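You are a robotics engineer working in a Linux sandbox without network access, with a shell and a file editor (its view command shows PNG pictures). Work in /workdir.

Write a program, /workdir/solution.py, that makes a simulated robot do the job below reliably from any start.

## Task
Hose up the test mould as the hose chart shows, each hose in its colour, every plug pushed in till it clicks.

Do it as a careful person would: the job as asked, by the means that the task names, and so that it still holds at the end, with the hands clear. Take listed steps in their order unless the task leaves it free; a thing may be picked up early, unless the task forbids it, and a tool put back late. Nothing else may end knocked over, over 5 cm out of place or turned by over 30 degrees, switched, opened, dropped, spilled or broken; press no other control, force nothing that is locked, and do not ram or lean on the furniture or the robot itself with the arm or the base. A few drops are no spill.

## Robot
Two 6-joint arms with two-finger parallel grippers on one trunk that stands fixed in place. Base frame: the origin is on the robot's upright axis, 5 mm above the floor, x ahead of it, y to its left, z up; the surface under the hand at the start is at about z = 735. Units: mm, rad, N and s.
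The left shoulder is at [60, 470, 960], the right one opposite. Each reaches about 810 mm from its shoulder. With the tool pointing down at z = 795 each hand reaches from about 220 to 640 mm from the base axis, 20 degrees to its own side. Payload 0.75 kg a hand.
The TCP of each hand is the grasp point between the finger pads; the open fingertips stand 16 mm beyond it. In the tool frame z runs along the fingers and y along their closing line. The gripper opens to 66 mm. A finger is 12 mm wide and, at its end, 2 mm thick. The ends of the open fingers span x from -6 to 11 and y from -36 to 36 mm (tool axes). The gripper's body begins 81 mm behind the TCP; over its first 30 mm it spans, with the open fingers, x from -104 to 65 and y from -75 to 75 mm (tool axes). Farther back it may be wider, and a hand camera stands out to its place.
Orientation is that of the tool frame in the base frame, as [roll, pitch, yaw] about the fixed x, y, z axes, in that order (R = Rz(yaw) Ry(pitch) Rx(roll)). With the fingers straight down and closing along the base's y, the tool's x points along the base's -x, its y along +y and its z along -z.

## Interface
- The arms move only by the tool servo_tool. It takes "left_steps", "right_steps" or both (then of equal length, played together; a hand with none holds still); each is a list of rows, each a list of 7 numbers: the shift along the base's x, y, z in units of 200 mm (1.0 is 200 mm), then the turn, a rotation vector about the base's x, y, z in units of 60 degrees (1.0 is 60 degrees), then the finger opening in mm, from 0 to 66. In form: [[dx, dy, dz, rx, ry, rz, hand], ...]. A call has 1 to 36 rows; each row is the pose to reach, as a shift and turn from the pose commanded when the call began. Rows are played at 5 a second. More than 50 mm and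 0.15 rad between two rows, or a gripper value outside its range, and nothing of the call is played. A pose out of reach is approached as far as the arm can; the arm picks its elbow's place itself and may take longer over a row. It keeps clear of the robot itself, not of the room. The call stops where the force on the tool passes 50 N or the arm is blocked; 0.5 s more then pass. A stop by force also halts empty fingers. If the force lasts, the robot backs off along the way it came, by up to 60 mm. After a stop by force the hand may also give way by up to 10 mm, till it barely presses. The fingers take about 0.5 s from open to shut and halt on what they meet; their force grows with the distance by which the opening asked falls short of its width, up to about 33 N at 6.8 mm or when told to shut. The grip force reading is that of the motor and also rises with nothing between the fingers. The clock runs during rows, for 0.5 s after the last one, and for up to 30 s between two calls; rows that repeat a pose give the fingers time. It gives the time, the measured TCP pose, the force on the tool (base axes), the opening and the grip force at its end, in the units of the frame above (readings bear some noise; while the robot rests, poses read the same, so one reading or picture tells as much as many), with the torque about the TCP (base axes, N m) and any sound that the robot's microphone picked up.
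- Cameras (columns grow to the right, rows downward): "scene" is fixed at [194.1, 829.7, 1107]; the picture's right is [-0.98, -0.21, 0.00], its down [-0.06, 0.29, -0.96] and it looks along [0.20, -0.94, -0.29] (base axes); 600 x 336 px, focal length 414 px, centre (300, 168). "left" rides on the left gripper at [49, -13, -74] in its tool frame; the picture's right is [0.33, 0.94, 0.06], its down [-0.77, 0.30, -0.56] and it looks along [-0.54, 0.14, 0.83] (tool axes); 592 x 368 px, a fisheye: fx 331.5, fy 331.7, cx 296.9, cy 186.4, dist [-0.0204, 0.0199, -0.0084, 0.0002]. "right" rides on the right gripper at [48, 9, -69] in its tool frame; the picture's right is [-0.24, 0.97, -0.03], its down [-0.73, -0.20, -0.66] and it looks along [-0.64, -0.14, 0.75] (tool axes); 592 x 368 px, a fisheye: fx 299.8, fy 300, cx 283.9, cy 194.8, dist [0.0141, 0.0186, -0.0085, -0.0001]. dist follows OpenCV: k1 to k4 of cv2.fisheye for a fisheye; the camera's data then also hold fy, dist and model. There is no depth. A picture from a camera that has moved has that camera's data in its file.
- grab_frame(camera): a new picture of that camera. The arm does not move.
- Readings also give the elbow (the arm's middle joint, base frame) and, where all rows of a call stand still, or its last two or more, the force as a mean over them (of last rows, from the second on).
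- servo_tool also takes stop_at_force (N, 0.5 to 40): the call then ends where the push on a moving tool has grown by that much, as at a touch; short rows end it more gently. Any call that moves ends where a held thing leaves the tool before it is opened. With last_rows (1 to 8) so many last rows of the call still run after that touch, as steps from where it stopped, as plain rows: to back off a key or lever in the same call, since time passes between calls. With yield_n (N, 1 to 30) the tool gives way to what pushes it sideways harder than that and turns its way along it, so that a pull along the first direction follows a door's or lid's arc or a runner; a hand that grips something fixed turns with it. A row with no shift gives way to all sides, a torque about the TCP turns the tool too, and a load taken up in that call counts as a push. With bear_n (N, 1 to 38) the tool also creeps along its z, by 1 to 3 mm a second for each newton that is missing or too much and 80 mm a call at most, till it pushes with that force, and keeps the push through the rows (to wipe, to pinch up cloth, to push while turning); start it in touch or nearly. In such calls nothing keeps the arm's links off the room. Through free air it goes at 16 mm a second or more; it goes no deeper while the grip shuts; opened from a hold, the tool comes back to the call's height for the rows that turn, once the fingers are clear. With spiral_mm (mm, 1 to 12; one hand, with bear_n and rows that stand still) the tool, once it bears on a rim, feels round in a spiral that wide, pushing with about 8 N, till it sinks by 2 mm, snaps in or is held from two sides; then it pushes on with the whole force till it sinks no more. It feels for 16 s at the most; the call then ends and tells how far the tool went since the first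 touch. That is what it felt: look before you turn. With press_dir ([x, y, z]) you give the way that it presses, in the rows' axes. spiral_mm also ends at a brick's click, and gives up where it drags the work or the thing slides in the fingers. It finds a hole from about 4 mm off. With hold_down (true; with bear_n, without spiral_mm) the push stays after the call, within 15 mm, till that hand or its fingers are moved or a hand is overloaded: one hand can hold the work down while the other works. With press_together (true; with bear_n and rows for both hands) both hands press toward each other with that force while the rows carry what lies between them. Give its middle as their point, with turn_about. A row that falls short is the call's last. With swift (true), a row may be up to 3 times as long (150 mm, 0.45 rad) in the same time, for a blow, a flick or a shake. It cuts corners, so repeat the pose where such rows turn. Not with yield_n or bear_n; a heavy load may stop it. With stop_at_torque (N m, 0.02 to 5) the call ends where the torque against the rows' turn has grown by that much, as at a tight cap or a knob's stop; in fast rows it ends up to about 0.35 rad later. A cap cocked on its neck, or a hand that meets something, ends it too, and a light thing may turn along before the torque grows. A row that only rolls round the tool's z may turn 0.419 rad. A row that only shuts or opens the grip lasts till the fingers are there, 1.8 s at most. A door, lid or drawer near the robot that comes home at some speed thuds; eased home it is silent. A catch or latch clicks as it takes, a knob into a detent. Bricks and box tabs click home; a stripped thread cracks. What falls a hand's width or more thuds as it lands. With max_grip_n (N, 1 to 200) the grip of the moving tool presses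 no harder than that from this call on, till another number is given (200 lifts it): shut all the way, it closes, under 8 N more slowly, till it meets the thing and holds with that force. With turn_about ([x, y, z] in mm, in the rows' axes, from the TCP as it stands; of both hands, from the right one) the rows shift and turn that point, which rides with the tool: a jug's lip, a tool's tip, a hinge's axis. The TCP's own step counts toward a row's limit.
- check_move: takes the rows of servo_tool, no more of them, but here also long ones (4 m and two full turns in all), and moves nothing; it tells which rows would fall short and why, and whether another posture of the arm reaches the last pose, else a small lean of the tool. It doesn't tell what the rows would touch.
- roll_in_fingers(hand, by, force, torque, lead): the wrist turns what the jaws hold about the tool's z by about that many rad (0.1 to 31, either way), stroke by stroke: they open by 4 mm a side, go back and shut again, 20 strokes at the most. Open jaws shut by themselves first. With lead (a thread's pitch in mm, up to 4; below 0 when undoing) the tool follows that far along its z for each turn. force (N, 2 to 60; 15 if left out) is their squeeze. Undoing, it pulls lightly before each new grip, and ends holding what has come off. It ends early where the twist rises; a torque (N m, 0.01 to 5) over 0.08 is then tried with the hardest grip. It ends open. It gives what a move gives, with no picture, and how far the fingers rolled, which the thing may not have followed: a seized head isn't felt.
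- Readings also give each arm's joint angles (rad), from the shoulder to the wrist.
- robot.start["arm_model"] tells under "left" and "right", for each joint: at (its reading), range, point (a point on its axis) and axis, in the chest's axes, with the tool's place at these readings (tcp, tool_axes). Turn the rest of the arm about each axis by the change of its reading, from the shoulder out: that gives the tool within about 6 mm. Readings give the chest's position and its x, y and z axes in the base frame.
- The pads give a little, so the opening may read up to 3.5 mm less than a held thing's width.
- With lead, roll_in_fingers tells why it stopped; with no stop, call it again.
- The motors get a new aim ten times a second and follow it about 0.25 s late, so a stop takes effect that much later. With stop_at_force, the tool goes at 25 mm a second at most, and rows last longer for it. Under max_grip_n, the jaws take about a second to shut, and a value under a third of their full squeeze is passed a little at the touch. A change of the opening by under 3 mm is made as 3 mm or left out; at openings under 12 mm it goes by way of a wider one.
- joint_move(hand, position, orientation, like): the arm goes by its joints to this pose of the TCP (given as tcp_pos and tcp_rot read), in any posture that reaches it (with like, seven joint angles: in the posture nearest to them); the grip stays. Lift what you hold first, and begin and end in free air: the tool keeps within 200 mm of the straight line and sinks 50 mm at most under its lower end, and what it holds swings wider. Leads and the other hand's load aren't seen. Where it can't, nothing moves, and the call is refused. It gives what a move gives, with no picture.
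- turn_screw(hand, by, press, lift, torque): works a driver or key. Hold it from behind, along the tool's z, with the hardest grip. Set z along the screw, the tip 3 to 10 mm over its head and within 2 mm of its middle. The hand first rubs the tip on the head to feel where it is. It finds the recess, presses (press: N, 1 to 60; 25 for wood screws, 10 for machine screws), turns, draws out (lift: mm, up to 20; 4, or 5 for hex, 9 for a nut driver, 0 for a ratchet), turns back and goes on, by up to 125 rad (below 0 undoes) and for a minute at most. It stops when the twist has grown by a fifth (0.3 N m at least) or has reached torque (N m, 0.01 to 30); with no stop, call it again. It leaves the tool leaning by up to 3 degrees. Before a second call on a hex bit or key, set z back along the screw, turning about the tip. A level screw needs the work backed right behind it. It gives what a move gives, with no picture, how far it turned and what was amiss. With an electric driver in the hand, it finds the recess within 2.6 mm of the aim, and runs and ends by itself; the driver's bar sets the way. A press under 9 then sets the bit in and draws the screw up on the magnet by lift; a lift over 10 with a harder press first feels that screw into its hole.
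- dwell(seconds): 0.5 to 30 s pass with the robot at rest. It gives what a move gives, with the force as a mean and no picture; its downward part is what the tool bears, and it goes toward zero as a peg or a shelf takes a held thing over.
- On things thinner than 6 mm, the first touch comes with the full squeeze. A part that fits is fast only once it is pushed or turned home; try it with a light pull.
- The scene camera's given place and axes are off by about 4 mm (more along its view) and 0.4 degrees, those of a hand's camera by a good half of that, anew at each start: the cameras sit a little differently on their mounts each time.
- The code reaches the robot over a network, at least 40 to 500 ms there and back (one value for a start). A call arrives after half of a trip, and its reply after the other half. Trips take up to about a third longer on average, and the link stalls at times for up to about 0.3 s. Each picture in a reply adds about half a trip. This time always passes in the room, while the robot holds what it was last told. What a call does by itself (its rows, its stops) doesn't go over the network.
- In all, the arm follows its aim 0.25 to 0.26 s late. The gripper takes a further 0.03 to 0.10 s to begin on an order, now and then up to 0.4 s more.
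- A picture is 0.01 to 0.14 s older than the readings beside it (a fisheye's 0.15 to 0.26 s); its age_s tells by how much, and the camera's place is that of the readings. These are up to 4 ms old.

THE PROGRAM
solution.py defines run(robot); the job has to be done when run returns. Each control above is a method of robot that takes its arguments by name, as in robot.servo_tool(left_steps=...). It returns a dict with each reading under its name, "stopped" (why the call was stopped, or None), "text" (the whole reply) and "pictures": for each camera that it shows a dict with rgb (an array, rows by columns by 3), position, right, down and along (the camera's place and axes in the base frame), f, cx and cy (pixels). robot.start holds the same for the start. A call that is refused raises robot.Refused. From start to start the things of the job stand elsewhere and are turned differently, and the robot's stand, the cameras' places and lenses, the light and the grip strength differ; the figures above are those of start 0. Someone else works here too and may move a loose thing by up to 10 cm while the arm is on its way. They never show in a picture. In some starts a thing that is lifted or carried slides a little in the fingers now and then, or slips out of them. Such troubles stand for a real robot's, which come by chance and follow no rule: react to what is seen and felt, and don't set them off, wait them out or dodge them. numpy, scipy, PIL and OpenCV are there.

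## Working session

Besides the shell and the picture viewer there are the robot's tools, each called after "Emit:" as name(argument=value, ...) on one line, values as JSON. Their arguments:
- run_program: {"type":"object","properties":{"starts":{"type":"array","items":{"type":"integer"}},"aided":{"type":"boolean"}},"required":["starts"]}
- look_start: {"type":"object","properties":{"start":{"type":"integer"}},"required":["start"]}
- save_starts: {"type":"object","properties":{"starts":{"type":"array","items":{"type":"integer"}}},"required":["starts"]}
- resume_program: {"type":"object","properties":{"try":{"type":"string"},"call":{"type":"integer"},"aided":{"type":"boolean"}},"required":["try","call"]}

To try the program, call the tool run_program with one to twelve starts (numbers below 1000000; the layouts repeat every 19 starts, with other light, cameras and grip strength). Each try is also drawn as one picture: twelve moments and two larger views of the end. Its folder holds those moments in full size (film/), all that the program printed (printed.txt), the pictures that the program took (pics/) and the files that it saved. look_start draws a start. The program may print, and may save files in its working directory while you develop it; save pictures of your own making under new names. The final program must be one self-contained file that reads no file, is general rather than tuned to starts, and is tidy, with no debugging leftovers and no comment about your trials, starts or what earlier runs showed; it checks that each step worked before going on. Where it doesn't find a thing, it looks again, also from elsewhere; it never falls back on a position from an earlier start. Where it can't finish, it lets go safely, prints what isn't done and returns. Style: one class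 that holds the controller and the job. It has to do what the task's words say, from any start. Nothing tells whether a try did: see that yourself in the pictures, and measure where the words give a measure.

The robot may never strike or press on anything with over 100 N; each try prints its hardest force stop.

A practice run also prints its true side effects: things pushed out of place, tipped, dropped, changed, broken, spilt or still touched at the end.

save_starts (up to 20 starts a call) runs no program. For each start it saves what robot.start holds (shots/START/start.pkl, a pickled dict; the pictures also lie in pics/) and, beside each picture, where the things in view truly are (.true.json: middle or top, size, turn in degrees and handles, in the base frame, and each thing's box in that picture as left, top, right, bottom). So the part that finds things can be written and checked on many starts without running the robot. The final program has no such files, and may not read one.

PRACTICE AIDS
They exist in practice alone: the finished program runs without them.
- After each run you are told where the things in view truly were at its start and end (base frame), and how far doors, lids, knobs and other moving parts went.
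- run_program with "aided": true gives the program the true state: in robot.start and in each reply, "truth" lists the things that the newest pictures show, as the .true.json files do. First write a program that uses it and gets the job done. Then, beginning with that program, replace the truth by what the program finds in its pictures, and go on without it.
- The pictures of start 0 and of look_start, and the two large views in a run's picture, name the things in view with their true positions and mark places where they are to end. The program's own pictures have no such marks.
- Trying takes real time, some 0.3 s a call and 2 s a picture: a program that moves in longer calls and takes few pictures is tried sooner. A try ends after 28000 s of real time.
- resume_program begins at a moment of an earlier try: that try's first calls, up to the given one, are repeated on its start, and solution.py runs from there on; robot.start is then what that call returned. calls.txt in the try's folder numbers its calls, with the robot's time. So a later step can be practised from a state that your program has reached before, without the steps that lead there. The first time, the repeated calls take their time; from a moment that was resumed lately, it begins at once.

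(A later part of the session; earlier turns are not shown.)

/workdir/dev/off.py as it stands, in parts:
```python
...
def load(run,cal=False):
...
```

```bash
cd /workdir && cat src/80_handle*
```

```text
    # ---------------------------------------------------------------- handling

    def above(self, hand, pos, axes):
        """The pose over this one that passes the hoses that are plugged in, leant less if the wrist needs it."""
        pos = pos + UP * max(self.table + CARRY_HEIGHT - pos[2], 0)
        leans = np.radians(np.arange(0, 31, 5))
        axes = axes @ turn(np.outer(leans, [0, 1, 0]))
        return pos, axes[np.argmin(leans + 5 * ramp(self.room(hand, pos, axes), 0.06, -0.3))]

    def carry(self, hand, *poses):
        """Move with something in the hand; tells whether it came along without catching."""
        return self.move(hand, *poses, step=16, rest=3, stop_at_force=CATCH_FORCE)

    def let_go(self, hand):
        self.stay(hand, 2, 30)
        self.released, axes = self.pose(hand)
        pos = self.released + 50 * self.way_out(axes)
        self.move(hand, (pos, axes), self.above(hand, pos + 40 * UP, axes), step=16)

    def holds_plug(self, hand):
        return 13.5 < self.width(hand) / self.scale < 20.5

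    def sight_plug(self, step, points):
        """The plug as it is seen from close above it, or None if it has gone."""
        hand, axes = step.hand, tool_axes(step.plug.heading, step.pitch)
        pos = step.plug.place - axes @ HOLD + 70 * self.way_out(axes) + self.sidestep(step.plug, axes, points)[1]
        opening = 66 if self.hand_clearance(pos, axes, 66) > 10 else 30
        self.move(hand, self.above(hand, pos + 40 * UP, axes), self.above(hand, pos, axes), opening=opening, rest=5)
        self.note('VIEW hover')  #D
        view = self.look(hand)
        for spread in ((4, 4, 5, 2.5, 2.5), (12, 10, 6, 5, 2.5)):
            plug = self.fit_plug(step.plug, [view], spread)
            self.note('sight', (plug.place - step.plug.place).round(), np.degrees([plug.heading - step.plug.heading, plug.tilt]).round(), round(plug.place[2] - self.table), round(plug.score, 2))  #D
            if plug.score > LEAST_MATCH and not any(plug.overlaps(self.seated(socket)) for socket in self.filled):
                return plug
        return None

    def grip(self, hand, plug, radius, axes, points, opening=0.0):
        """Come down round a plug or a piece of hose, easing aside the hoses overhead, and shut the fingers.

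        Gives the shift that leads out from under those hoses."""
        (along, across), (right, left) = self.sidestep(plug, axes, points), self.gaps(plug, radius, points)
        pos, way = plug.place - 2 * plug.axis + (left - right) / 2 * axes[:, 1] - axes @ HOLD, self.way_out(axes)
        out, near = along + across, pos + 25 * way
        if np.linalg.norm(across) < 8:
            near += along                                            # a hose that hangs low is pushed along lower down
        self.move(hand, self.above(hand, pos + out + 55 * way, axes), opening=left + right, rest=2)
        self.move(hand, (pos + out + 55 * way, axes), (pos + out + 25 * way, axes), (near, axes), step=12, rest=3)
        self.trim(hand, near, axes)
        if out.any():
            self.move(hand, (near - 13 * way, axes), (pos + 12 * way, axes), step=6, rest=3)
        self.move(hand, (pos + 10 * way, axes), (pos, axes), (pos - 4 * UP, axes), step=6, rest=3)
        self.note('down', (self.pose(hand)[0] - pos).round(1), self.force(hand).round(), round(left + right), 'side', round(along @ plug.axis), round(across @ axes[:, 1]))  #D
        if self.pose(hand)[0][2] > pos[2] + 2:
            self.move(hand, (pos - 4 * UP, axes), step=3, rest=3)
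        self.stay(hand, 3, opening)
        return out

    def take(self, hand, plug, pitch, points):
        """Grip the plug's sleeve and lift it; gives how it lies in the tool frame, or None if that failed."""
        radius = PLUG_RADIUS * self.scale
        if plug.place[2] < self.table + radius + 5:
            tilt = np.clip(plug.tilt, -0.2, 0.2) * (abs(plug.tilt) > 0.1)
            plug = replace(plug, place=np.r_[plug.place[:2], self.table + radius], tilt=tilt)
        out = self.grip(hand, plug, radius, tool_axes(plug.heading, pitch + plug.tilt), points)
        pos, axes = self.pose(hand)
        held = replace(plug.moved(-pos @ axes, axes.T), heading=np.pi)
        held.place[1] = 0
        self.note('grip', self.width(hand), round(self.scale, 3), held.place.round(1), np.degrees(held.tilt).round(1))  #D
        if not self.holds_plug(hand):
            return None
        low = pos + out + UP * max(self.table + 15 - plug.place[2], 0)
        if self.carry(hand, (low, axes), self.above(hand, low + 50 * self.way_out(axes), axes)) and self.holds_plug(hand):
            return held
        self.note('lost', self.width(hand), self.force(hand))  #D
        self.move(hand, (low + 10 * UP, axes), step=12)
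        return None

    def tip(self, plug):
        return plug.place + NIPPLE_END * self.scale * plug.axis

    def inspect(self, view, held):
        """How the plug lies in the tool frame now, or None if it isn't properly held."""
        frame = self.pose_at(view["hand"], view["joints"])
        for spread in ((4, 1, 4, 0.7, 3), (7, 1, 7, 1, 7)):
            seen = self.fit_plug(held, [view], spread, frame)
            self.note('inspect', view['opening'], (np.array([held.axis, [0, 1, 0], np.cross(held.axis, [0, 1, 0])]) @ (self.tip(seen) - self.tip(held))).round(1), np.degrees([seen.heading - np.pi, seen.tilt - held.tilt]).round(1), round(seen.score, 2))  #D
            if seen.score > LEAST_MATCH + 0.08:
                break
        return seen if seen.score > LEAST_MATCH and abs(seen.heading - np.pi) < MOST_SKEW else None

    def bore_offset(self, view, socket):
        """How far a close view shows the socket's bore from where it is mapped."""
        steps = 0.25 * np.array([UP, level(self.heading + np.pi / 2)])
        offsets = (np.moveaxis(np.indices((129, 129)), 0, -1) - 64) @ steps
        likeness, _ = self.bore_likeness(view, self.sockets[socket] + offsets, 0.25)
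        self.note('bore', offsets.reshape(-1, 3)[likeness.argmax()].round(1), likeness.max().round(2))  #D
        return offsets.reshape(-1, 3)[likeness.argmax()] * (likeness.max() > 0.65)

    def gone(self, hand, tip, pos, axes):
        """How far ahead, to the left and up the tip is from where this tool pose would have it."""
        at, at_axes = self.pose(hand)
        return (at - pos + (at_axes - axes) @ tip) @ self.row_frame()[1]

    def press(self, hand, tip, pos, axes):
        """Press the tip ahead, harder and harder; gives 'clicked', 'missed' or, if the fingers went on alone, 'slid'.

        The arm is far softer sideways than lengthwise, so each joint is led by what it yields to the force."""
        frame, slack, depths = self.row_frame()[1], self.slack[hand], []
        ahead, gone = frame[:, 0], self.gone(hand, tip, pos, axes)
        for force in PUSH_FORCES:
            self.lean(hand,
                      self.joints_for(hand, pos + frame @ gone + ahead, axes) + slack + self.give(hand, tip, force * ahead))
            gone = self.gone(hand, tip, pos, axes)
            self.note('  lean', force, gone.round(1), np.degrees(rotvec(self.pose(hand)[1] @ axes.T) @ frame).round(1), (self.force(hand) @ frame).round(), self.width(hand))  #D
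            depths.append(gone[0])
            clicked, slid = "snap" in self.reply["text"], gone[0] > max(depths[0] + 13, 17)
            on_rim = force >= 12 and gone[0] < np.clip(depths[0] + 2, 3.5, 6)
            missed = on_rim or np.hypot(*gone[1:]) > 6 + 2 * slid or self.reply["stopped"]
            if clicked or slid or missed:
                break
        self.note('pushed', clicked, force, gone.round(1))  #D
        self.lean(hand, self.joints_for(hand, pos + frame @ gone, axes))
        return "clicked" if clicked else "slid" if slid and not missed else "missed"

    def push(self, hand, held, pos, axes):
        """Feel for the socket that the held plug meets at this pose and press it home; gives what came of it."""
        ahead, tip = level(self.heading), self.tip(held)
        for depth in (-16, -9, -4, 0, 2, 4):
            self.move(hand, (pos + depth * ahead, axes), step=4, rest=3)
            deep, *aside = self.gone(hand, tip, pos, axes)
            self.note('  step', depth, np.round([deep, *aside], 1), (self.force(hand) @ self.row_frame()[1]).round())  #D
            if (depth > -9 and deep < depth - 1.3) or (depth > -16 and np.hypot(*aside) > 6):
                break
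        return self.press(hand, tip, pos, axes)

    def push_from_behind(self, hand, socket, axes):
        """Fork the hose behind a plug that sticks in its socket and press on the sleeve's end; tells whether it clicked."""
        ahead = level(self.heading)
        pos = self.sockets[socket] - FORK_PLACE * self.scale * ahead - axes @ HOLD
        self.stay(hand, 2, 26)
        for depth in (-12, -6, -2, 0):
            self.move(hand, (pos + depth * ahead, axes), step=4, rest=3)
        self.stay(hand, 3, HOSE_GRIP)
        self.note('BEHIND', self.width(hand))  #D
        return self.press(hand, HOLD, pos - 8 * ahead, axes) == "clicked"

    def bring(self, hand, held, socket):
        """Carry the held plug over the hoses and down before its socket; tells whether it got there."""
        ahead, (at, at_axes) = level(self.heading), self.pose(hand)
        pos, axes, _ = self.insertion(hand, socket, self.tip(held), held.tilt)
        back = at - max(75 - self.before_row(at), 0) * ahead
        return self.carry(hand, self.above(hand, back, at_axes),
                          self.above(hand, pos - 50 * ahead, axes), (pos - 42 * ahead, axes))

    def plug_in(self, hand, held, socket):
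        """Aim the held plug at the bore and push, a little off that aim after a miss; tells whether it clicked."""
        ahead, left, _ = self.row_frame()[1].T
        aims = list(AIMS)
        for _ in range(len(AIMS) + 3):
            pos, axes, strain = self.insertion(hand, socket, self.tip(held), held.tilt)
            if not aims or strain > 15 or not self.holds_plug(hand):
                break
            self.move(hand, (pos - 42 * ahead, axes), (pos - 28 * ahead, axes), step=10, rest=5)
            self.note('VIEW bore', held.place.round(2).tolist(), round(held.tilt, 4), held.colour)  #D
            view, before = self.look(hand), held
            held = self.inspect(view, before)
            if not held:
                break
            if abs(held.tilt - before.tilt) < 0.08 and np.linalg.norm(self.tip(held) - self.tip(before)) < 6:
                pos, axes, _ = self.insertion(hand, socket, self.tip(held), held.tilt)
                change = aims.pop(0)
                pos = pos + self.bore_offset(view, socket) + (self.aim[hand] + change) @ [SIDE[hand] * left, UP]
                self.note('aim', (self.aim[hand] + change) * [SIDE[hand], 1])  #D
                outcome = self.push(hand, held, pos, axes)
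                if outcome != "missed":
                    self.aim[hand] += 0.4 * change
                    return outcome == "clicked" or self.push_from_behind(hand, socket, axes)
                self.move(hand, (self.pose(hand)[0] - 35 * ahead, axes), step=6)
        return False

    def put_down(self, step, held):
        """Lay the held plug on a free spot near its socket."""
        hand, (pos, axes) = step.hand, self.free_spot(step, held)
        self.note('put down', pos.round())  #D
        self.carry(hand, self.above(hand, *self.pose(hand)), self.above(hand, pos, axes), (pos, axes))

    def connect(self, step):
        """Put one plug into its socket; tells whether it clicked."""
        hand, points, clicked = step.hand, self.obstacles(step.hose, step.plug.place), False
        self.note('STEP', step.socket, hand, round(np.degrees(step.pitch)), step.plug.place.round(), round(np.degrees(step.plug.heading)))  #D
        plug = self.sight_plug(step, points)
        held = plug and self.take(hand, plug, step.pitch, points)
        if held:
            pos, axes = self.pose(hand)
            if not self.bring(hand, held, step.socket):
                self.note('lost on the way', self.width(hand), self.force(hand))  #D
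                if self.width(hand) > 3:
                    self.carry(hand, self.above(hand, *self.pose(hand)), (pos, axes), (pos - 50 * UP, axes))
            elif self.plug_in(hand, held, step.socket):
                clicked = True
            elif self.holds_plug(hand):
                self.put_down(step, held)
        self.let_go(hand)
        return clicked

    def drag(self, step):
        """Draw a plug that can't be taken where it lies along the table, by its hose; gives the hand used."""
        hand, hold, pitch = self.hose_hold(step)
        self.note('SHIFT', step.socket, hand, step.plug.place.round(), hold.place.round())  #D
        axes = tool_axes(hold.heading, pitch)
        self.move(hand, self.above(hand, hold.place + 110 * UP, axes))
        self.grip(hand, hold, HOSE_RADIUS + 2, axes, self.obstacles(step.hose, hold.place), HOSE_GRIP)
        self.note('hose grip', self.width(hand))  #D
        if HOSE_GRIP + 0.7 < self.width(hand) < 10:
            pos = self.pose(hand)[0] + 8 * UP
            shift = self.best_drag(step, hand, pos, axes)
            self.note('hose drag', shift.round())  #D
            self.carry(hand, (pos, axes), (pos + shift, axes))
        self.let_go(hand)
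        return hand
```

```bash
cd /workdir && cat src/90_job.py src/20_motion.py && cat dev/e9.py
```

```text
    # ---------------------------------------------------------------- the job

    def station(self, hand, y, heading, ahead=0, outward=0):
        target = np.array([370 + ahead, SIDE[hand] * (y + outward), self.table])
        return self.viewpoint(hand, target, 370, *np.radians([SIDE[hand] * heading, -25]))[0]

    def travel(self, hand, pose):
        """Take the empty hand to a pose. If a hose hangs on it, point the fingers at the sockets and draw them out of it."""
        self.move(hand, pose, opening=66, rest=5)
        if self.filled and (self.reply["stopped"] or np.linalg.norm(self.force(hand)) > CATCH_FORCE):
            self.note('CAUGHT', self.force(hand))  #D
            anchor = min((self.sockets[name] for name in self.filled), key=lambda at: np.linalg.norm(at - self.released))
            for distance in (230, 430):
                self.move(hand, self.viewpoint(hand, anchor, distance, self.heading, 0.5)[0], step=16)
            self.move(hand, pose, rest=5)

    def withdraw(self, hand):
        self.travel(hand, self.station(hand, *STATIONS[-1]))

    def survey(self, first, attempt):
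        """Pictures of the whole table from above, from other places at each attempt; both hands end out of the way."""
        views = []
        for hand in sorted(HANDS, key=lambda hand: hand != first):
            for station in STATIONS:
                self.travel(hand, self.station(hand, *station, *SURVEY_SHIFTS[attempt % len(SURVEY_SHIFTS)]))
                views.append(self.look(hand))
        return views

    def view_row(self, hand, middle, heading):
        """Close pictures of this hand's half of the row of sockets, and of the table before it."""
        side, left = SIDE[hand], level(heading + np.pi / 2)
        views = [self.look_at(hand, middle + side * along * left, distance,
                              *np.radians([side * swing, pitch, side * roll]) + [heading, 0, 0])
                 for along, distance, swing, pitch, roll in ROW_VIEWS]
        views += [self.look_at(hand, np.array([400, side * y, self.table]), 260, *np.radians([-20 * side, -15]))
                  for y in (380, 190, 0)]
        self.withdraw(hand)
        return views

    def find_row(self, attempt):
        """Calibrate the arms and find the sockets; tells whether that worked."""
        for hand in HANDS:
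            self.withdraw(hand)
        views = self.survey("left", attempt)
        for hand in HANDS:
            own = [view for view in views if view["hand"] == hand]
            self.learn_fingers(hand, own)
            self.learn_table_colour(hand, own)
        row = self.find_blocks(views)
        if not row:
            return False
        for hand in HANDS:
            views += self.view_row(hand, *row)
            own = [view for view in views if view["hand"] == hand]
            self.learn_fingers(hand, own)
            self.learn_seat(hand, own)
        counts = self.calibrate(views)
        self.note('cal', counts)  #D
        return (np.median(counts) > 20
                and any(self.find_sockets(views, *guess) for guess in (self.find_blocks(views), row) if guess))

    def hose_up(self):
        """Look the table over and put one plug in, again and again, till all are in or nothing helps."""
        hand, setbacks = "left", 0
        for _ in range(MOST_ROUNDS):
            self.keep()  #D
            views = self.survey(hand, setbacks)
            if not self.find_hoses(views):
                self.note('AGAIN')  #D
                self.find_hoses(views + self.survey(hand, setbacks + 1))
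            if len(self.filled) == len(SOCKETS) or setbacks > MOST_SETBACKS:
                return
            step, setbacks = self.plan(), setbacks + 1
            if not step:
                continue
            hand = step.hand
            self.failures[step.socket] += 1
            tries = self.failures[step.socket]
            if step.strain > 10 or tries % 3 == 0 or (tries == 1 and self.is_penned(step, step.plug.place)):
                hand = self.drag(step)
            elif self.connect(step):
                self.filled.add(step.socket)
                self.failures[step.socket] = setbacks = 0

    def run(self):
        try:
            if any(self.find_row(attempt) for attempt in range(len(SURVEY_SHIFTS))):
                self.hose_up()
            else:
                print("The sockets weren't found.")
        except self.robot.Refused as refusal:
            print("The robot refused a move:", refusal)
        for hand in HANDS:
            if self.opening[hand] < 30:
                self.let_go(hand)
            self.withdraw(hand)
        for hand in HANDS:
            self.move(hand, self.station(hand, *STATIONS[1]))
        for link, colour in CHART.items():
            if not self.filled >= set(link):
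                print(f"Not done: the {colour} hose from {link[0]} to {link[1]}.")
        self.note('END', ''.join(sorted(self.filled)))  #D

    # ---------------------------------------------------------------- motion

    def send(self, hand, commands, opening=None, **options):
        """Play joint commands (read angles, one per row); tells whether all rows were played."""
        pos0, axes0 = self.forward(hand, self.read_joints(hand) + self.slack[hand])
        pos, axes = self.forward(hand, commands)
        if opening is not None:
            self.opening[hand] = float(opening)
        rows = np.column_stack([(pos - pos0) / 200, rotvec(axes @ axes0.T) / np.radians(60),
                                np.full(len(pos), self.opening[hand])])
        self.reply = self.robot.servo_tool(**{hand + "_steps": rows.tolist()}, **options)
        if self.reply["stopped"]:
            self.slack[hand] = np.zeros(6)
        return not self.reply["stopped"] and "out of reach" not in self.reply["text"]

    def follow(self, hand, path, opening=None, rest=1, **options):
        """Go through read joint angles, one set per row, leading each joint by its friction."""
        play = self.play[hand]
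        for part in np.array_split(path, len(path) // 30 + 1):
            slack = aim = self.slack[hand]
            last, commands = self.read_joints(hand), []
            for q in [*part] + rest * [part[-1]]:
                moves = np.abs(q - last) > 0.0015
                aim = np.where(moves, np.sign(q - last) * play, aim)
                slack = slack + np.clip(aim - slack, -play, play)
                last = np.where(moves, q, last)
                commands.append(last + slack)
            if not self.send(hand, np.array(commands), opening, **options):
                return False
            self.slack[hand] = slack
        return True

    def route(self, hand, start, end, step):
        """Joint angles, a row apart, from pose to pose: straight if the joints allow it."""
        shift, swing = end[0] - start[0], rotvec(end[1] @ start[1].T)
        part = np.linspace(0, 1, 200)[:, None]
        pos, axes = start[0] + part * shift, turn(part * swing) @ start[1]
        path, room = self.joints_for(hand, pos, axes), self.room(hand, pos, axes)
        if room.min() < min(room[0], room[-1], 0.05) - 0.02:
            path = path[0] + part * (path[-1] - path[0])
            pos, axes = self.pose_at(hand, path)
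        rows = np.max([np.linalg.norm(np.diff(pos, axis=0), axis=1) / step,
                       np.linalg.norm(rotvec(axes[1:] @ np.swapaxes(axes[:-1], 1, 2)), axis=1) / 0.1,
                       np.abs(np.diff(path, axis=0)).max(1) / 0.18], axis=0)
        rows = np.r_[0, np.cumsum(rows + 1e-9)]
        marks = np.linspace(0, rows[-1], int(rows[-1]) + 2)[1:]
        return np.column_stack([np.interp(marks, rows, q) for q in path.T])

    def move(self, hand, *poses, step=32.0, opening=None, **options):
        """Go through the poses; tells whether the tool got to the last one unhindered."""
        corners = [self.pose(hand), *poses]
        path = np.vstack([self.route(hand, a, b, step) for a, b in zip(corners, corners[1:])])
        return self.follow(hand, path, opening, **options)

    def trim(self, hand, pos, axes, within=1.3, tries=4):
        """Work off what friction and sag have left between the tool and a pose."""
        for _ in range(tries):
            at, at_axes = self.pose(hand)
            self.note('trim', (at - pos).round(1), np.degrees(rotvec(at_axes @ axes.T)).round(1), (self.play[hand] * 1e3).round(1))  #D
            if np.linalg.norm(at - pos) < within and np.linalg.norm(rotvec(at_axes @ axes.T)) < 0.02:
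                return True
            before, slack = self.read_joints(hand), self.slack[hand]
            wanted = self.joints_for(hand, pos, axes) - before
            if not self.move(hand, (pos, axes), rest=3):
                return False
            short = (wanted - (self.read_joints(hand) - before)) * np.sign(wanted)
            reversed_ = (np.abs(wanted) > 0.0015) & (slack * np.sign(wanted) < -0.8 * self.play[hand])
            play = np.clip(self.play[hand] + [0.25, 0.25, 0.25, 0, 0, 0] * short * reversed_,
                           0.4 * JOINT_PLAY, 1.8 * JOINT_PLAY)
            self.slack[hand] *= play / self.play[hand]
            self.play[hand] = play
        return False

    def give(self, hand, point, force):
        """How far the joints trail their commands when a point of the tool pushes with this force."""
        pos, axes = self.pose_at(hand, self.read_joints(hand) + 1e-4 * np.eye(7, 6))
        places = pos + axes @ point
        return JOINT_GIVE * ((places[:6] - places[6]) @ force) / 1e-4

    def lean(self, hand, command):
        """Ease the joints' commands over to these, with the tool in touch."""
        start = self.read_joints(hand) + self.slack[hand]
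        rows = max(4, int(np.abs(command - start).max() / 0.03))
        if self.send(hand, np.vstack([np.linspace(start, command, rows + 1)[1:], command, command])):
            self.slack[hand] = command - self.read_joints(hand)

    def stay(self, hand, rows, opening=None, **options):
        return self.send(hand, np.tile(self.read_joints(hand) + self.slack[hand], (rows, 1)), opening, **options)


RESUME=('027_start190018',709)
def experiment(self):
    h='left'; frame=self.row_frame()[1]; ahead=frame[:,0]; axes=self.pose(h)[1]
    pos = self.sockets['3'] - FORK_PLACE * self.scale * ahead - axes @ HOLD
    self.stay(h, 2, 26)
    for depth in (-12, -6, -2, 0): self.move(h, (pos + depth * ahead, axes), step=4, rest=3)
    self.stay(h, 3, HOSE_GRIP)
    slack=self.slack[h]
    def cmd(f): return self.joints_for(h, pos + frame @ self.gone(h,HOLD,pos,axes) + ahead, axes) + slack + self.give(h, HOLD, f * ahead)
    def rep(*a): self.note(*a,self.gone(h,HOLD,pos,axes).round(1),(self.force(h)@frame).round(),self.width(h))
    for f in (6,12): self.lean(h,cmd(f)); rep('lean',f)
    for f,n in ((27,2),(31,2),(35,2),(35,3),(35,4),(35,6)):
        low=cmd(12); top=cmd(f); mid=(low+top)/2
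        if self.send(h,np.array([mid]+n*[top]+[mid,low])): self.slack[h]=low-self.read_joints(h)
        rep('pulse',f,n)
        if self.reply['stopped']: self.lean(h,cmd(12))
```

```bash
cd /workdir && cat src/00_head.py src/70_plan.py
```

```text
"""Hose up the test mould: A-1 and B-3 in blue, 2-5 in yellow, 4-C and 6-D in red."""
import itertools
from collections import Counter, namedtuple
from dataclasses import dataclass, replace

import cv2
import numpy as np
from scipy import ndimage
from scipy.optimize import least_squares, minimize
from scipy.spatial import cKDTree
from scipy.spatial.transform import Rotation

CHART = {"A1": "blue", "B3": "blue", "25": "yellow", "4C": "red", "6D": "red"}
SOCKETS = "AB123456CD"                                   # from the robot's left to its right
SOCKET_PITCH, SOCKET_HEIGHT = 52.6, 47.5                 # at a scale of 1, like the plug's sizes
MOULD_BOX = (15, -178, -60), (200, 178, 43)
BLOCK_BOX = (16, -62, -60), (85, 62, 38)
SOCKET_BOX = (-1, -12, -12), (20, 12, 12)
PLUGGED_BOX = (-33, -11, -11), (20, 11, 11)
COLOURS, YELLOW = ("blue", "yellow", "red"), 1
PLUG_RADIUS, NUT_END, NIPPLE_END = 8.5, 21.0, 34.0       # the ends as seen from the sleeve's middle
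PLUG_BODY = np.array([(28, 0), (17, 5), (17, -5), (5, 4.5), (5, -4.5), (-7, 4.5), (-7, -4.5)])
LEVER = 20.0                                             # a plug's turns are counted in mm at this radius
AREA = (80.0, -680.0), (700.0, 680.0)                     # in which hoses are looked for
CELL, LOWEST_LAYER = np.array([2.0, 2.0, 6.0]), -3.0     # of the hose map
HOSE_RADIUS, HOSE_LENGTH = 3.8, 387.0                    # the length from plug to plug
REST_SPAN = 120.0, 185.0                                 # how far aside of a seated plug the other one comes to rest
WORST_HOSE = 26.0                                        # the highest cost of a course that is believed
STATIONS = (40, -20), (160, -10), (280, 0), (380, 0), (490, 0)  # of the survey: y and heading, for the left hand
SURVEY_SHIFTS = (0, 0), (50, 50), (-50, -40), (30, 110)   # ahead and outward, for looking again
ROW_VIEWS = [(0, 230, -30, 0, -10), (40, 190, 10, 20, -15), (110, 185, -35, 15, 0),  # place along the row,
             (130, 195, 40, 20, -10), (200, 250, 0, -5, 10),                         # distance, heading,
             (285, 190, -25, 15, 15), (255, 195, 35, 15, -10)]                       # pitch and roll
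ROW_BOX = 73, 81, 761                                    # points ahead, up and along, at which bores are looked for
AIMS = np.array([(0, 0), (0.6, -1.6), (0.8, 1.6), (-1.8, 0),          # outward and up from the hand's usual aim,
                 (2.4, 0), (-1, -3), (-1, 3)])                        # try by try
LEAST_MATCH = 0.24                                       # of an outline with a close view, to be a plug
MOST_SKEW = np.radians(8)                                # of a plug between the pads, to go in without jamming
CARRY_HEIGHT = 88.0                                      # of the tool over the table
CATCH_FORCE = 30.0                                       # at which a carried hose is taken to have caught
HOSE_GRIP = 3.5                                          # the opening that holds a hose lightly
PUSH_FORCES = 3, 6, 9, 12, 15, 19, 23, 27, 31, 35
FORK_PLACE = 49.0                                        # before a socket, clear of an unclicked plug's sleeve
MOST_ROUNDS, MOST_SETBACKS = 40, 9                        # in all, and in a row
HANDS = ("left", "right")
SIDE = {"left": 1, "right": -1}
JOINTS = [0, 1, 3, 4, 5, 6]                              # the readings that are real joints
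JOINT_PLAY = np.array([3.5, 13, 10, 2, 2, 4]) / 1000     # rad by which friction lets a joint trail
JOINT_GIVE = np.array([13, 3.5, 4.4, 18, 7, 50]) / 1e6    # rad by which a joint yields to 1 N mm
ERROR_SPREAD = np.r_[np.radians([0.4] * 3 + [2.5] * 3), [0.8] * 3, np.radians([0.3] * 3), [4.0] * 3]
WRIST_PLAY = np.radians(0.4)                             # by which a wrist joint sits anew in each pose
RAY_NOISE = 0.003                                        # rad by which a ray may miss its landmark
FINGER_CORNER = np.array([7.6, 34.0, 17.6])              # of an open fingertip, in the tool frame
HOLD = np.array([5.0, 0.0, 8.5])                         # where a plug's axis passes between the pads
FINGER_SHAPE = (17, 10, 0, 2), (-63, 24, -25, 37)        # z, greatest and least x, thickness: tip and root
UP = np.array([0.0, 0.0, 1.0])
BASE = np.zeros(3), np.eye(3)


def unit(v):
    return v / np.maximum(np.linalg.norm(v, axis=-1, keepdims=True), 1e-9)


def turn(rotvec):
    """Rotation matrices of rotation vectors."""
    rotvec = np.asarray(rotvec, float)
    return Rotation.from_rotvec(rotvec.reshape(-1, 3)).as_matrix().reshape(rotvec.shape + (3,))


def rotvec(matrix):
    return Rotation.from_matrix(matrix).as_rotvec()


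def apply(matrix, v):
    return np.einsum("...ij,...j->...i", matrix, v)


def wrap(angle):
    return (angle + np.pi) % (2 * np.pi) - np.pi


def ramp(value, zero, one):
    return np.clip((value - zero) / (one - zero), 0, 1)


def peaks(values, size, least):
    """Indices of the local maxima, highest first."""
    found = np.argwhere((values == ndimage.maximum_filter(values, size)) & (values > least))
    return sorted(map(tuple, found), key=lambda index: -values[index])


def level(heading):
    """The level unit vector of a heading."""
    return np.stack([np.cos(heading), np.sin(heading), np.zeros_like(heading)], -1)


def direction(heading, tilt):
    return level(heading) * np.cos(tilt)[..., None] + UP * np.sin(tilt)[..., None]


def plug_outline():
    """A plug's edges as seen from its side. Each row: the point (along, across, toward the eye), the way out, is it brass."""
    rows = [[x, side * radius, 0, 0, side, 0, brass] for side in (-1, 1)
            for back, front, count, radius, brass in ((-26, -20, 3, 3.65, 0), (-9, 8, 7, 8.1, 0), (13, 19, 2, 9.2, 1))
            for x in np.linspace(back, front, count)]
    for x, radius, angles, brass in ((-10.7, 8.1, np.r_[95:146:10, 215:266:10], 0), (10.7, 8.1, np.r_[-65:66:10], 0),
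                                     (33.3, 3.7, np.r_[-60:61:24], 1)):
        rows += [[x, radius * y, radius * z, 0.7 * np.copysign(z, x), y, 0.7 * z, brass]
                 for z, y, _ in level(np.radians(angles))]
    rows += [[20.8, side * y, z, 0.5, side * out, 0.5, 1] for side in (-1, 1)
             for y, z, out in ((3.2, 8, 0), (5.4, 6.6, 0.7), (7.5, 2.9, 0.7))]
    return np.array(rows)


OUTLINE = plug_outline()


def tool_axes(heading, pitch, roll=0.0):
    """Fingers down, then leant forward by pitch, rolled about the heading and turned to it."""
    x, y, z = np.eye(3)
    return (turn(np.multiply.outer(heading, z)) @ turn(np.multiply.outer(roll, x))
            @ turn(np.multiply.outer(pitch, -y)) @ np.diag([-1.0, 1.0, -1.0]))


@dataclass(eq=False)
class Plug:
    """A plug's colour (an index into COLOURS), the middle of its sleeve and the way it points."""
    colour: int
    place: np.ndarray
    heading: float
    tilt: float = 0.0
    score: float = 0.0
    socket: str = ""                                     # in which it sits, if any

    @property
    def axis(self):
        return direction(self.heading, self.tilt)

    def moved(self, pos, axes):
        """The plug, given in a frame that has this pose, as it lies outside of that frame."""
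        x, y, z = axes @ self.axis
        return replace(self, place=pos + axes @ self.place, heading=np.arctan2(y, x), tilt=np.arcsin(z))

    def nudged(self, x):
        """The plug shifted and turned by five amounts in about mm."""
        return replace(self, place=self.place + x[:3], heading=self.heading + x[3] / LEVER, tilt=self.tilt + x[4] / LEVER)

    def overlaps(self, other):
        apart = np.linalg.norm((self.place - other.place) * [1, 1, 0.5])
        return self.colour == other.colour and apart < 10 and self.axis @ other.axis > 0.5


@dataclass(eq=False)
class Hose:
    """Two plugs, the course from the first to the second, and how ill that fits the pictures."""
    ends: tuple
    course: np.ndarray
    cost: float

    @property
    def points(self):
        """Points that cover it from end to end when each is as thick as a hose."""
        first, second = (end.place + PLUG_BODY @ [end.axis, level(end.heading + np.pi / 2)] for end in self.ends)
        return np.vstack([first, self.course, second[::-1]])

    @property
    def sockets(self):
        return {end.socket for end in self.ends if end.socket}


Step = namedtuple("Step", "hose plug socket hand pitch strain")


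class HoseJob:
    """Controller and job. Poses are true poses in the base frame unless called 'read'."""

    def __init__(self, robot):
        self.robot = robot
        self.reply = robot.start
        self.chain = {h: self.read_chain(h) for h in HANDS}
        self.mount = {h: self.read_mount(h) for h in HANDS}
        self.seat = {h: np.zeros(3) for h in HANDS}      # how far the camera sits off its stated place
        self.errors = {h: np.zeros(15) for h in HANDS}   # joint offsets, camera shift and turn, arm shift
        self.play = {h: JOINT_PLAY.copy() for h in HANDS}
        self.slack = {h: np.zeros(6) for h in HANDS}     # how far each joint trails its command
        self.aim = {h: np.array([0.6, -0.4]) for h in HANDS}  # outward and up from where a bore is seen
        self.opening = {h: 66.0 for h in HANDS}
        self.free = {}                                   # pixels that the open fingers leave free
        self.ground = {}                                 # the table's colour to each camera
        self.sockets, self.heading = {}, 0.0             # the faces' middles, and the way into them
        self.filled = set()                              # the sockets in which a plug has clicked
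        self.hose_map, self.hoses = None, []             # as the last survey showed them
        self.released = np.zeros(3)                      # where a hand last let go
        self.failures = Counter()                        # by socket
        self.table, self.scale = 742.0, 1.0              # first guesses, till the sockets are found

    # ---------------------------------------------------------------- planning

    def hand_clearance(self, pos, axes, opening):
        """The least distance between the solids and the gripper at a pose."""
        points = [[x, side * (opening / 2 + y), z] for side in (-1, 1)
                  for z, back, front, thick in np.linspace(*FINGER_SHAPE, 9)
                  for x in (back, front) for y in (0, thick / 2, thick)]
        points += [[x, y, -81] for x in (-104, -20, 65) for y in (-75, 0, 75)]
        return self.clearance(pos[..., None, :] + np.array(points) @ np.swapaxes(axes, -1, -2)).min(-1)

    def strain(self, hand, pos, axes, opening):
        """Near zero for an easy pose, 10 or more for one that can't be taken."""
        room = self.room(hand, pos, axes)
        return (1.5 * ramp(room, 0.3, 0.05) + 20 * ramp(room, 0.05, -0.03)
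                + 20 * ramp(self.hand_clearance(pos, axes, opening), 5, -1))

    def insertion(self, hand, socket, tip, pitch):
        """The least strained pose that has the tip, given in the tool frame, at the socket's face."""
        rolls = np.radians(np.arange(-50, 51, 5))
        axes = tool_axes(np.full_like(rolls, self.heading), np.full_like(rolls, pitch), rolls)
        pos = self.sockets[socket] - axes @ tip
        strain = np.maximum(self.strain(hand, pos + 14 * level(self.heading), axes, 26),
                            self.strain(hand, pos - 30 * level(self.heading) + 30 * UP, axes, 26)) + 2.5 * rolls ** 2
        best = strain.argmin()
        return pos[best], axes[best], strain[best]

    def grasp_strain(self, hand, plug, pitch):
        axes = tool_axes(plug.heading, pitch)
        pos = plug.place - axes @ HOLD
        return self.strain(hand, pos + np.outer([0, 25, 50], self.way_out(axes)), np.array(3 * [axes]), 28).max()

    @staticmethod
    def way_out(axes):
        return unit(UP - axes[:, 2])

    def obstacles(self, hose, place):
        """The points of all hoses but for this hose's own piece round a place."""
        own = hose.points
        far = abs(np.arange(len(own)) - np.linalg.norm(own - place, axis=1).argmin()) > 15
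        return np.vstack([own[far]] + [other.points for other in self.hoses if other is not hose])

    def hindrance(self, places, points):
        """How much hoses through these points are in the way of the fingers at each place, from 0 to 2."""
        apart = np.linalg.norm(places[:, None, :2] - points[:, :2], axis=-1)
        high = ramp(points[:, 2] - self.table, 12, 35)
        return ((1 + high * ramp(self.before_row(points), 90, 45)) * ramp(apart, 26 + 28 * high, 10)).max(1, initial=0)

    def is_raised(self, points):
        return np.median(points[:, 2]) > self.table + 20

    def entangles(self, place, socket, points):
        """Would a plug from this place be taken from under a hose's bow and over its side, winding the two together?"""
        x, y, _ = (points - place).T
        way = np.linspace(place, self.sockets[socket] - 70 * level(self.heading), 40)
        return abs(wrap(np.diff(np.arctan2(y, x))).sum()) > np.pi and cKDTree(points[:, :2]).query(way[:, :2])[0].min() < 8

    def trouble(self, place, socket, points):
        """How much a hose through these points is in the way of taking a plug from a place to its socket."""
        return (self.hindrance(place[None], points)[0]
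                + self.entangles(place, socket, points) * (2.2 if self.is_raised(points) else 0.6))

    def gaps(self, plug, radius, points):
        """How far from the axis the right and the left finger can come down between the hoses round about."""
        along, left, up = ((points - plug.place) @ turn(plug.heading * UP)).T
        beside = left[(abs(along + 2) < 12) & (up < 12) & (abs(left) > radius + 2)]
        edges = np.array([np.min(side * beside, where=side * beside > 0, initial=np.inf) for side in (-1, 1)])
        return np.clip((edges - HOSE_RADIUS + radius - 2) / 2, radius + 1.5, radius + 7)

    def sidestep(self, plug, axes, points):
        """The shifts along and across a plug at which fingers and plug pass the hoses overhead without catching one."""
        way, frame = self.way_out(axes), turn(plug.heading * UP)
        shifts = np.array(list(itertools.product(range(-60, 21, 5), range(-45, 46, 5), [0])))
        over = points[points[:, 2] > plug.place[2] + 6] - plug.place
        along, left, _ = np.moveaxis((over - np.outer(over[:, 2] / way[2], way)) @ frame - shifts[:, None], -1, 0)
        off_fingers, off_nipple = (np.maximum(abs(along + 2) - 8, abs(left) - 17),
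                                   np.maximum(abs(along - 17) - 17, abs(left) - 7))
        caught = ramp(np.minimum(off_fingers, off_nipple), HOSE_RADIUS + 7, 0).max(-1, initial=0)
        places = plug.place + shifts @ frame.T + np.outer([20, 35, 55], way)[:, None]
        clear = np.minimum(self.hand_clearance(places - axes @ HOLD, axes, 30),
                           self.clearance(places + NIPPLE_END * plug.axis) - 4)
        cost = np.linalg.norm(shifts, axis=1) / 40 + 3 * caught + 5 * ramp(clear.min(0), 6, 0)
        return (frame * shifts[cost.argmin()]).T[:2]

    def is_penned(self, step, place):
        return any(self.entangles(place, step.socket, hose.points) for hose in self.hoses if len(hose.sockets) == 2)

    def unhandiness(self, step, spots):
        """How ill spots on the table suit the plug of a step."""
        best = self.sockets[step.socket] - 90 * level(self.heading)
        return (3 * self.hindrance(spots, self.obstacles(step.hose, step.plug.place))
                + [4 * self.is_penned(step, spot) for spot in spots]
                + 4 * ramp(self.before_row(spots), 70, 10) + np.linalg.norm((spots - best)[:, :2], axis=1) / 80)

    def free_spot(self, step, held):
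        """The tool pose that lays the held plug down handy for its socket."""
        back, left, swing = np.array(list(itertools.product((70, 90, 110, 130), range(-80, 81, 20), (-0.5, 0, 0.5)))).T
        spots = self.sockets[step.socket] + np.column_stack([-back, left, 0 * left]) @ self.row_frame()[1].T
        spots[:, 2] = self.table + PLUG_RADIUS
        axes = tool_axes(self.heading + swing, np.clip(held.tilt, 0, 0.8))
        pos = spots - axes @ HOLD
        cost = self.strain(step.hand, pos, axes, 30) + self.unhandiness(step, spots)
        best = np.argmin(cost + abs(swing))
        return pos[best], axes[best]

    def hose_hold(self, step):
        """The hand, the piece of hose (as a plug) and the pitch by which a plug is best dragged."""
        course = step.hose.course[::1 if step.plug is step.hose.ends[0] else -1]
        choices = []
        for n, flip, hand, pitch in itertools.product(range(3, 28, 3), (0, np.pi), HANDS, (0.0, 0.4)):
            x, y, _ = course[n - 2] - course[n + 2]
            hold = replace(step.plug, place=np.r_[course[n, :2], self.table + PLUG_RADIUS],
                           heading=np.arctan2(y, x) + flip, tilt=0.0)
            crowd = self.hindrance(hold.place[None], self.obstacles(step.hose, course[n]))[0]
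            choices.append((self.grasp_strain(hand, hold, pitch) + 4 * crowd + n / 10 + pitch, hand, hold, pitch))
        return min(choices, key=lambda choice: choice[0])[1:]

    def best_drag(self, step, hand, pos, axes):
        """The shift along the table, of the tool at this pose, that leaves the plug most handy."""
        shifts = np.vstack([length * level(np.radians(np.arange(0, 360, 20))) for length in (35, 60, 90, 120)])
        points = self.obstacles(step.hose, step.plug.place)
        raised = points[points[:, 2] > self.table + 15]
        cost = self.unhandiness(step, step.plug.place + shifts) + self.strain(hand, pos + shifts, axes, 30)
        cost += (self.hindrance(pos + shifts / 2, raised) + self.hindrance(pos + shifts, raised)
                 + 3 * ramp(shifts @ step.plug.axis, -15, 30))
        for end, course in zip(step.hose.ends, (step.hose.course, step.hose.course[::-1])):
            if end.socket:                                           # the hose is not to be pulled taut
                tether = 5 * np.linalg.norm(course - pos, axis=1).argmin()
                cost += 15 * ramp(np.linalg.norm(pos + shifts - course[0], axis=1), tether - 45, tether + 15)
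        return shifts[cost.argmin()]

    # ---------------------------------------------------------------- the order of work

    def step_for(self, hose, plug, socket):
        """The least strained way to put a plug into a socket."""
        choices = []
        for hand, pitch in itertools.product(HANDS, np.radians(np.arange(5, 46, 5))):
            tip = HOLD + (NIPPLE_END * self.scale + 2) * np.array([-np.cos(pitch), 0, np.sin(pitch)])
            strain = self.grasp_strain(hand, plug, pitch) + self.insertion(hand, socket, tip, pitch)[2] + 6 * (pitch - 0.3) ** 2
            choices.append(Step(hose, plug, socket, hand, pitch, strain))
        return min(choices, key=lambda step: step.strain)

    def final_course(self, link):
        """The bow in which a hose will stand out from its two sockets."""
        a, b = (self.sockets[socket] for socket in link)
        t = np.linspace(0, 1, 100)[:, None]
        depth = np.sqrt(HOSE_LENGTH ** 2 - (a - b) @ (a - b)) * 2 * t * (1 - t)
        return a + (b - a) * t ** 2 * (3 - 2 * t) - (32 + depth) * level(self.heading) - 0.1 * depth * UP

    def slide(self, plug, first, second):
        """How the stiff hose slides a loose plug, bound for the second socket, as its other end goes into the first.

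        Gives the last part of that way, and how far the plug is pushed (below zero: pulled)."""
        side = unit(self.sockets[second] - self.sockets[first])
        offset = (plug.place - self.sockets[first]) @ side
        offsets = np.linspace(np.clip(offset, 25, 260), np.clip(offset, *REST_SPAN), 12)
        way = (self.sockets[first] + np.outer(offsets, side)
               - np.outer(np.interp(offsets, REST_SPAN, [50, 100]), level(self.heading)))
        return way, offsets[-1] - offset

    def openings(self, hose, link, shapes):
        """The steps with which a hose can be begun for a link, each with its cost and what each other hose adds to that."""
        swept = np.cross(hose.course[:-1] - hose.course[0], hose.course[1:] - hose.course[0])[:, 2].sum()
        sockets = link if swept > 0 else link[::-1]                  # so that the bow is not turned over
        if any(end.socket not in ("", socket) for end, socket in zip(hose.ends, sockets)):
            sockets = sockets[::-1]
        for (plug, other), (first, second) in ((hose.ends, sockets), (hose.ends[::-1], sockets[::-1])):
            if plug.socket:
                continue
            step = self.step_for(hose, plug, first)
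            cost = 2 * ramp(step.strain, 3, 10) + ramp(plug.score, 0.8, 0)
            added = {key: self.trouble(plug.place, first, points) for key, points in shapes.items()}
            if not other.socket:
                way, pushed = self.slide(other, first, second)
                cost += 0.8 * ramp(pushed, 40, 200) + abs(pushed) / 1000
                for key, points in shapes.items():
                    snag = self.hindrance(way, points).max() * (1 if self.is_raised(points) else 0.3)
                    added[key] += (self.trouble(way[-1], second, points)
                                   + snag * np.interp(pushed, [-80, -20, 20, 80], [0.5, 0, 0, 1.2]))
            yield step, cost, added

    def plan(self):
        """The first step of that order of the hoses in which they are least in one another's way, or None."""
        todo = [hose for hose in self.hoses if len(hose.sockets) < 2]
        links = [[link for link, name in CHART.items()
                  if name == COLOURS[hose.ends[0].colour] and self.filled & set(link) == hose.sockets]
                 for hose in todo]
        shapes = {**{hose: hose.points for hose in self.hoses}, **{link: self.final_course(link) for link in CHART}}
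        ways = {(hose, link): list(self.openings(hose, link, shapes)) for hose, own in zip(todo, links) for link in own}
        ranks, begun = {}, {hose.ends[0].colour for hose in todo if hose.sockets}
        for chosen in (chosen for chosen in itertools.product(*links) if len(set(chosen)) == len(chosen) > 0):
            for order in itertools.permutations(zip(todo, chosen)):
                present, costs = set(self.hoses), []
                for hose, link in order:
                    present.remove(hose)
                    costs.append({step: cost + sum(added[key] for key in present) for step, cost, added in ways[hose, link]})
                    present.add(link)
                rest = 0.9 * sum(min(later.values()) for later in costs[1:])
                for step, cost in costs[0].items():
                    fresh = 0 if step.hose.sockets else 0.9 + (step.plug.colour in begun)
                    rank = cost + rest + fresh + 0.4 * self.failures[step.socket]
                    ranks[step] = min(rank, ranks.get(step, np.inf))
        self.note('plan', [(s.socket, s.hand[0], round(np.degrees(s.pitch)), round(s.strain, 1), round(ranks[s], 2)) for s in sorted(ranks, key=ranks.get)])  #D
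        return min(ranks, key=ranks.get, default=None)
```

```bash
cd /workdir && ls w | head -80; ls shots | wc -l; ls runs | tail -30; python3 - <<'E'
import json,glob
for f in sorted(glob.glob('shots/*/pics/*scene*.true.json'))[:3]:
    d=json.load(open(f)); print(f, json.dumps(d)[:900])
E
```

```text
40_calib_tracks.py
a.png
b.png
before_wrap.py
c1.txt
c2.txt
calT_005_start0.pkl
calT_005_start1.pkl
calT_005_start10.pkl
calT_005_start11.pkl
calT_005_start2.pkl
calT_005_start3.pkl
calT_005_start4.pkl
calT_005_start5.pkl
calT_005_start6.pkl
calT_005_start7.pkl
calT_005_start8.pkl
calT_005_start9.pkl
calT_006_start12.pkl
calT_006_start13.pkl
calT_006_start14.pkl
calT_006_start15.pkl
calT_006_start16.pkl
calT_006_start17.pkl
calT_006_start18.pkl
cal_005_start0.pkl
cal_005_start1.pkl
cal_005_start10.pkl
cal_005_start11.pkl
cal_005_start2.pkl
cal_005_start3.pkl
cal_005_start4.pkl
cal_005_start5.pkl
cal_005_start6.pkl
cal_005_start7.pkl
cal_005_start8.pkl
cal_005_start9.pkl
cal_006_start12.pkl
cal_006_start13.pkl
cal_006_start14.pkl
cal_006_start15.pkl
cal_006_start16.pkl
cal_006_start17.pkl
cal_006_start18.pkl
cal_007_start0.pkl
cal_007_start13.pkl
cal_007_start6.pkl
final_v1.py
leads.pkl
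m0.png
m12.png
m16.png
m4.png
m8.png
mon.txt
o0.png
o1
o1.png
o10.png
o11.png
o12.png
o13.png
o14.png
o15.png
o16.png
o17.png
o18.png
o2
o2.png
o3.png
o4.png
o5.png
o6.png
o7.png
o8.png
o9.png
plugs_0.pkl
plugs_1.pkl
plugs_10.pkl
plugs_11.pkl
59
023_start66
023_start68
023_start75
024_start190000
024_start190001
024_start190002
024_start190003
024_start190004
024_start190005
025_start190006
025_start190007
025_start190008
025_start190009
025_start190010
025_start190011
026_start190012
026_start190013
026_start190014
026_start190015
026_start190016
026_start190017
026_start190018
027_start190006
027_start190008
027_start190012
027_start190013
027_start190016
027_start190018
028_start190018
029_start190018
shots/0/pics/000_scene.true.json {"time_s": 0.0, "things": [{"name": "blue water hose", "centre": [262.0, 270.0, 740.0], "corners": [[204.0, 229.0, 739.0], [361.0, 228.0, 744.0], [350.0, 331.0, 744.0], [196.0, 298.0, 739.0]], "top_z": 744.0, "box": [267, 262, 384, 311]}, {"name": "blue hose plug", "centre": [372.0, 334.0, 744.0], "size": [19.0, 16.0, 45.0], "yaw": -83.0, "tilt": 90, "foot_top_z": [735.0, 752.0], "box": [236, 293, 268, 307]}, {"name": "blue hose plug", "centre": [383.0, 230.0, 744.0], "size": [19.0, 16.0, 45.0], "yaw": -85.0, "tilt": 90, "foot_top_z": [735.0, 752.0], "box": [251, 257, 279, 269]}, {"name": "blue water hose", "centre": [348.0, 134.0, 740.0], "corners": [[288.0, 96.0, 739.0], [443.0, 73.0, 744.0], [438.0, 205.0, 744.0], [286.0, 166.0, 739.0]], "top_z": 744.0, "box": [239, 220, 339, 258]}, {"name": "blue hose plug", "centre": [459.0, 213.0, 744.0], "size": [19.0, 16.0, 45.0], "yaw": -69.0, "
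shots/1/pics/000_scene.true.json {"time_s": 0.0, "things": [{"name": "blue water hose", "centre": [406.0, 184.0, 754.0], "corners": [[366.0, 125.0, 753.0], [505.0, 193.0, 757.0], [472.0, 262.0, 757.0], [335.0, 186.0, 753.0]], "top_z": 757.0, "box": [245, 187, 317, 210]}, {"name": "blue hose plug", "centre": [493.0, 271.0, 757.0], "size": [19.0, 16.0, 45.0], "yaw": -65.0, "tilt": 90, "foot_top_z": [749.0, 766.0], "box": [298, 183, 314, 191]}, {"name": "blue hose plug", "centre": [524.0, 206.0, 757.0], "size": [19.0, 16.0, 45.0], "yaw": -56.0, "tilt": 90, "foot_top_z": [749.0, 766.0], "box": [314, 189, 329, 198]}, {"name": "blue water hose", "centre": [414.0, 69.0, 754.0], "corners": [[366.0, 16.0, 753.0], [515.0, 64.0, 757.0], [489.0, 142.0, 757.0], [344.0, 81.0, 753.0]], "top_z": 757.0, "box": [250, 201, 331, 226]}, {"name": "blue hose plug", "centre": [511.0, 149.0, 757.0], "size": [19.0, 16.0, 45.0], "yaw": -72.0, "ti
shots/10/pics/000_scene.true.json {"time_s": 0.0, "things": [{"name": "blue water hose", "centre": [332.0, 234.0, 751.0], "corners": [[413.0, 169.0, 754.0], [435.0, 257.0, 754.0], [280.0, 282.0, 750.0], [264.0, 215.0, 750.0]], "top_z": 754.0, "box": [220, 266, 342, 329]}, {"name": "blue hose plug", "centre": [456.0, 251.0, 754.0], "size": [18.0, 16.0, 44.0], "yaw": -106.0, "tilt": 90, "foot_top_z": [746.0, 762.0], "box": [198, 285, 224, 302]}, {"name": "blue hose plug", "centre": [434.0, 165.0, 754.0], "size": [18.0, 16.0, 44.0], "yaw": -100.0, "tilt": 90, "foot_top_z": [746.0, 762.0], "box": [231, 259, 256, 272]}, {"name": "blue water hose", "centre": [354.0, -20.0, 753.0], "corners": [[308.0, -74.0, 752.0], [458.0, -31.0, 755.0], [425.0, 59.0, 754.0], [284.0, -9.0, 750.0]], "top_z": 757.0, "box": [264, 209, 348, 238]}, {"name": "blue hose plug", "centre":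 [445.0, 67.0, 754.0], "size": [18.0, 16.0, 44.0], "yaw": -68.0, 
```

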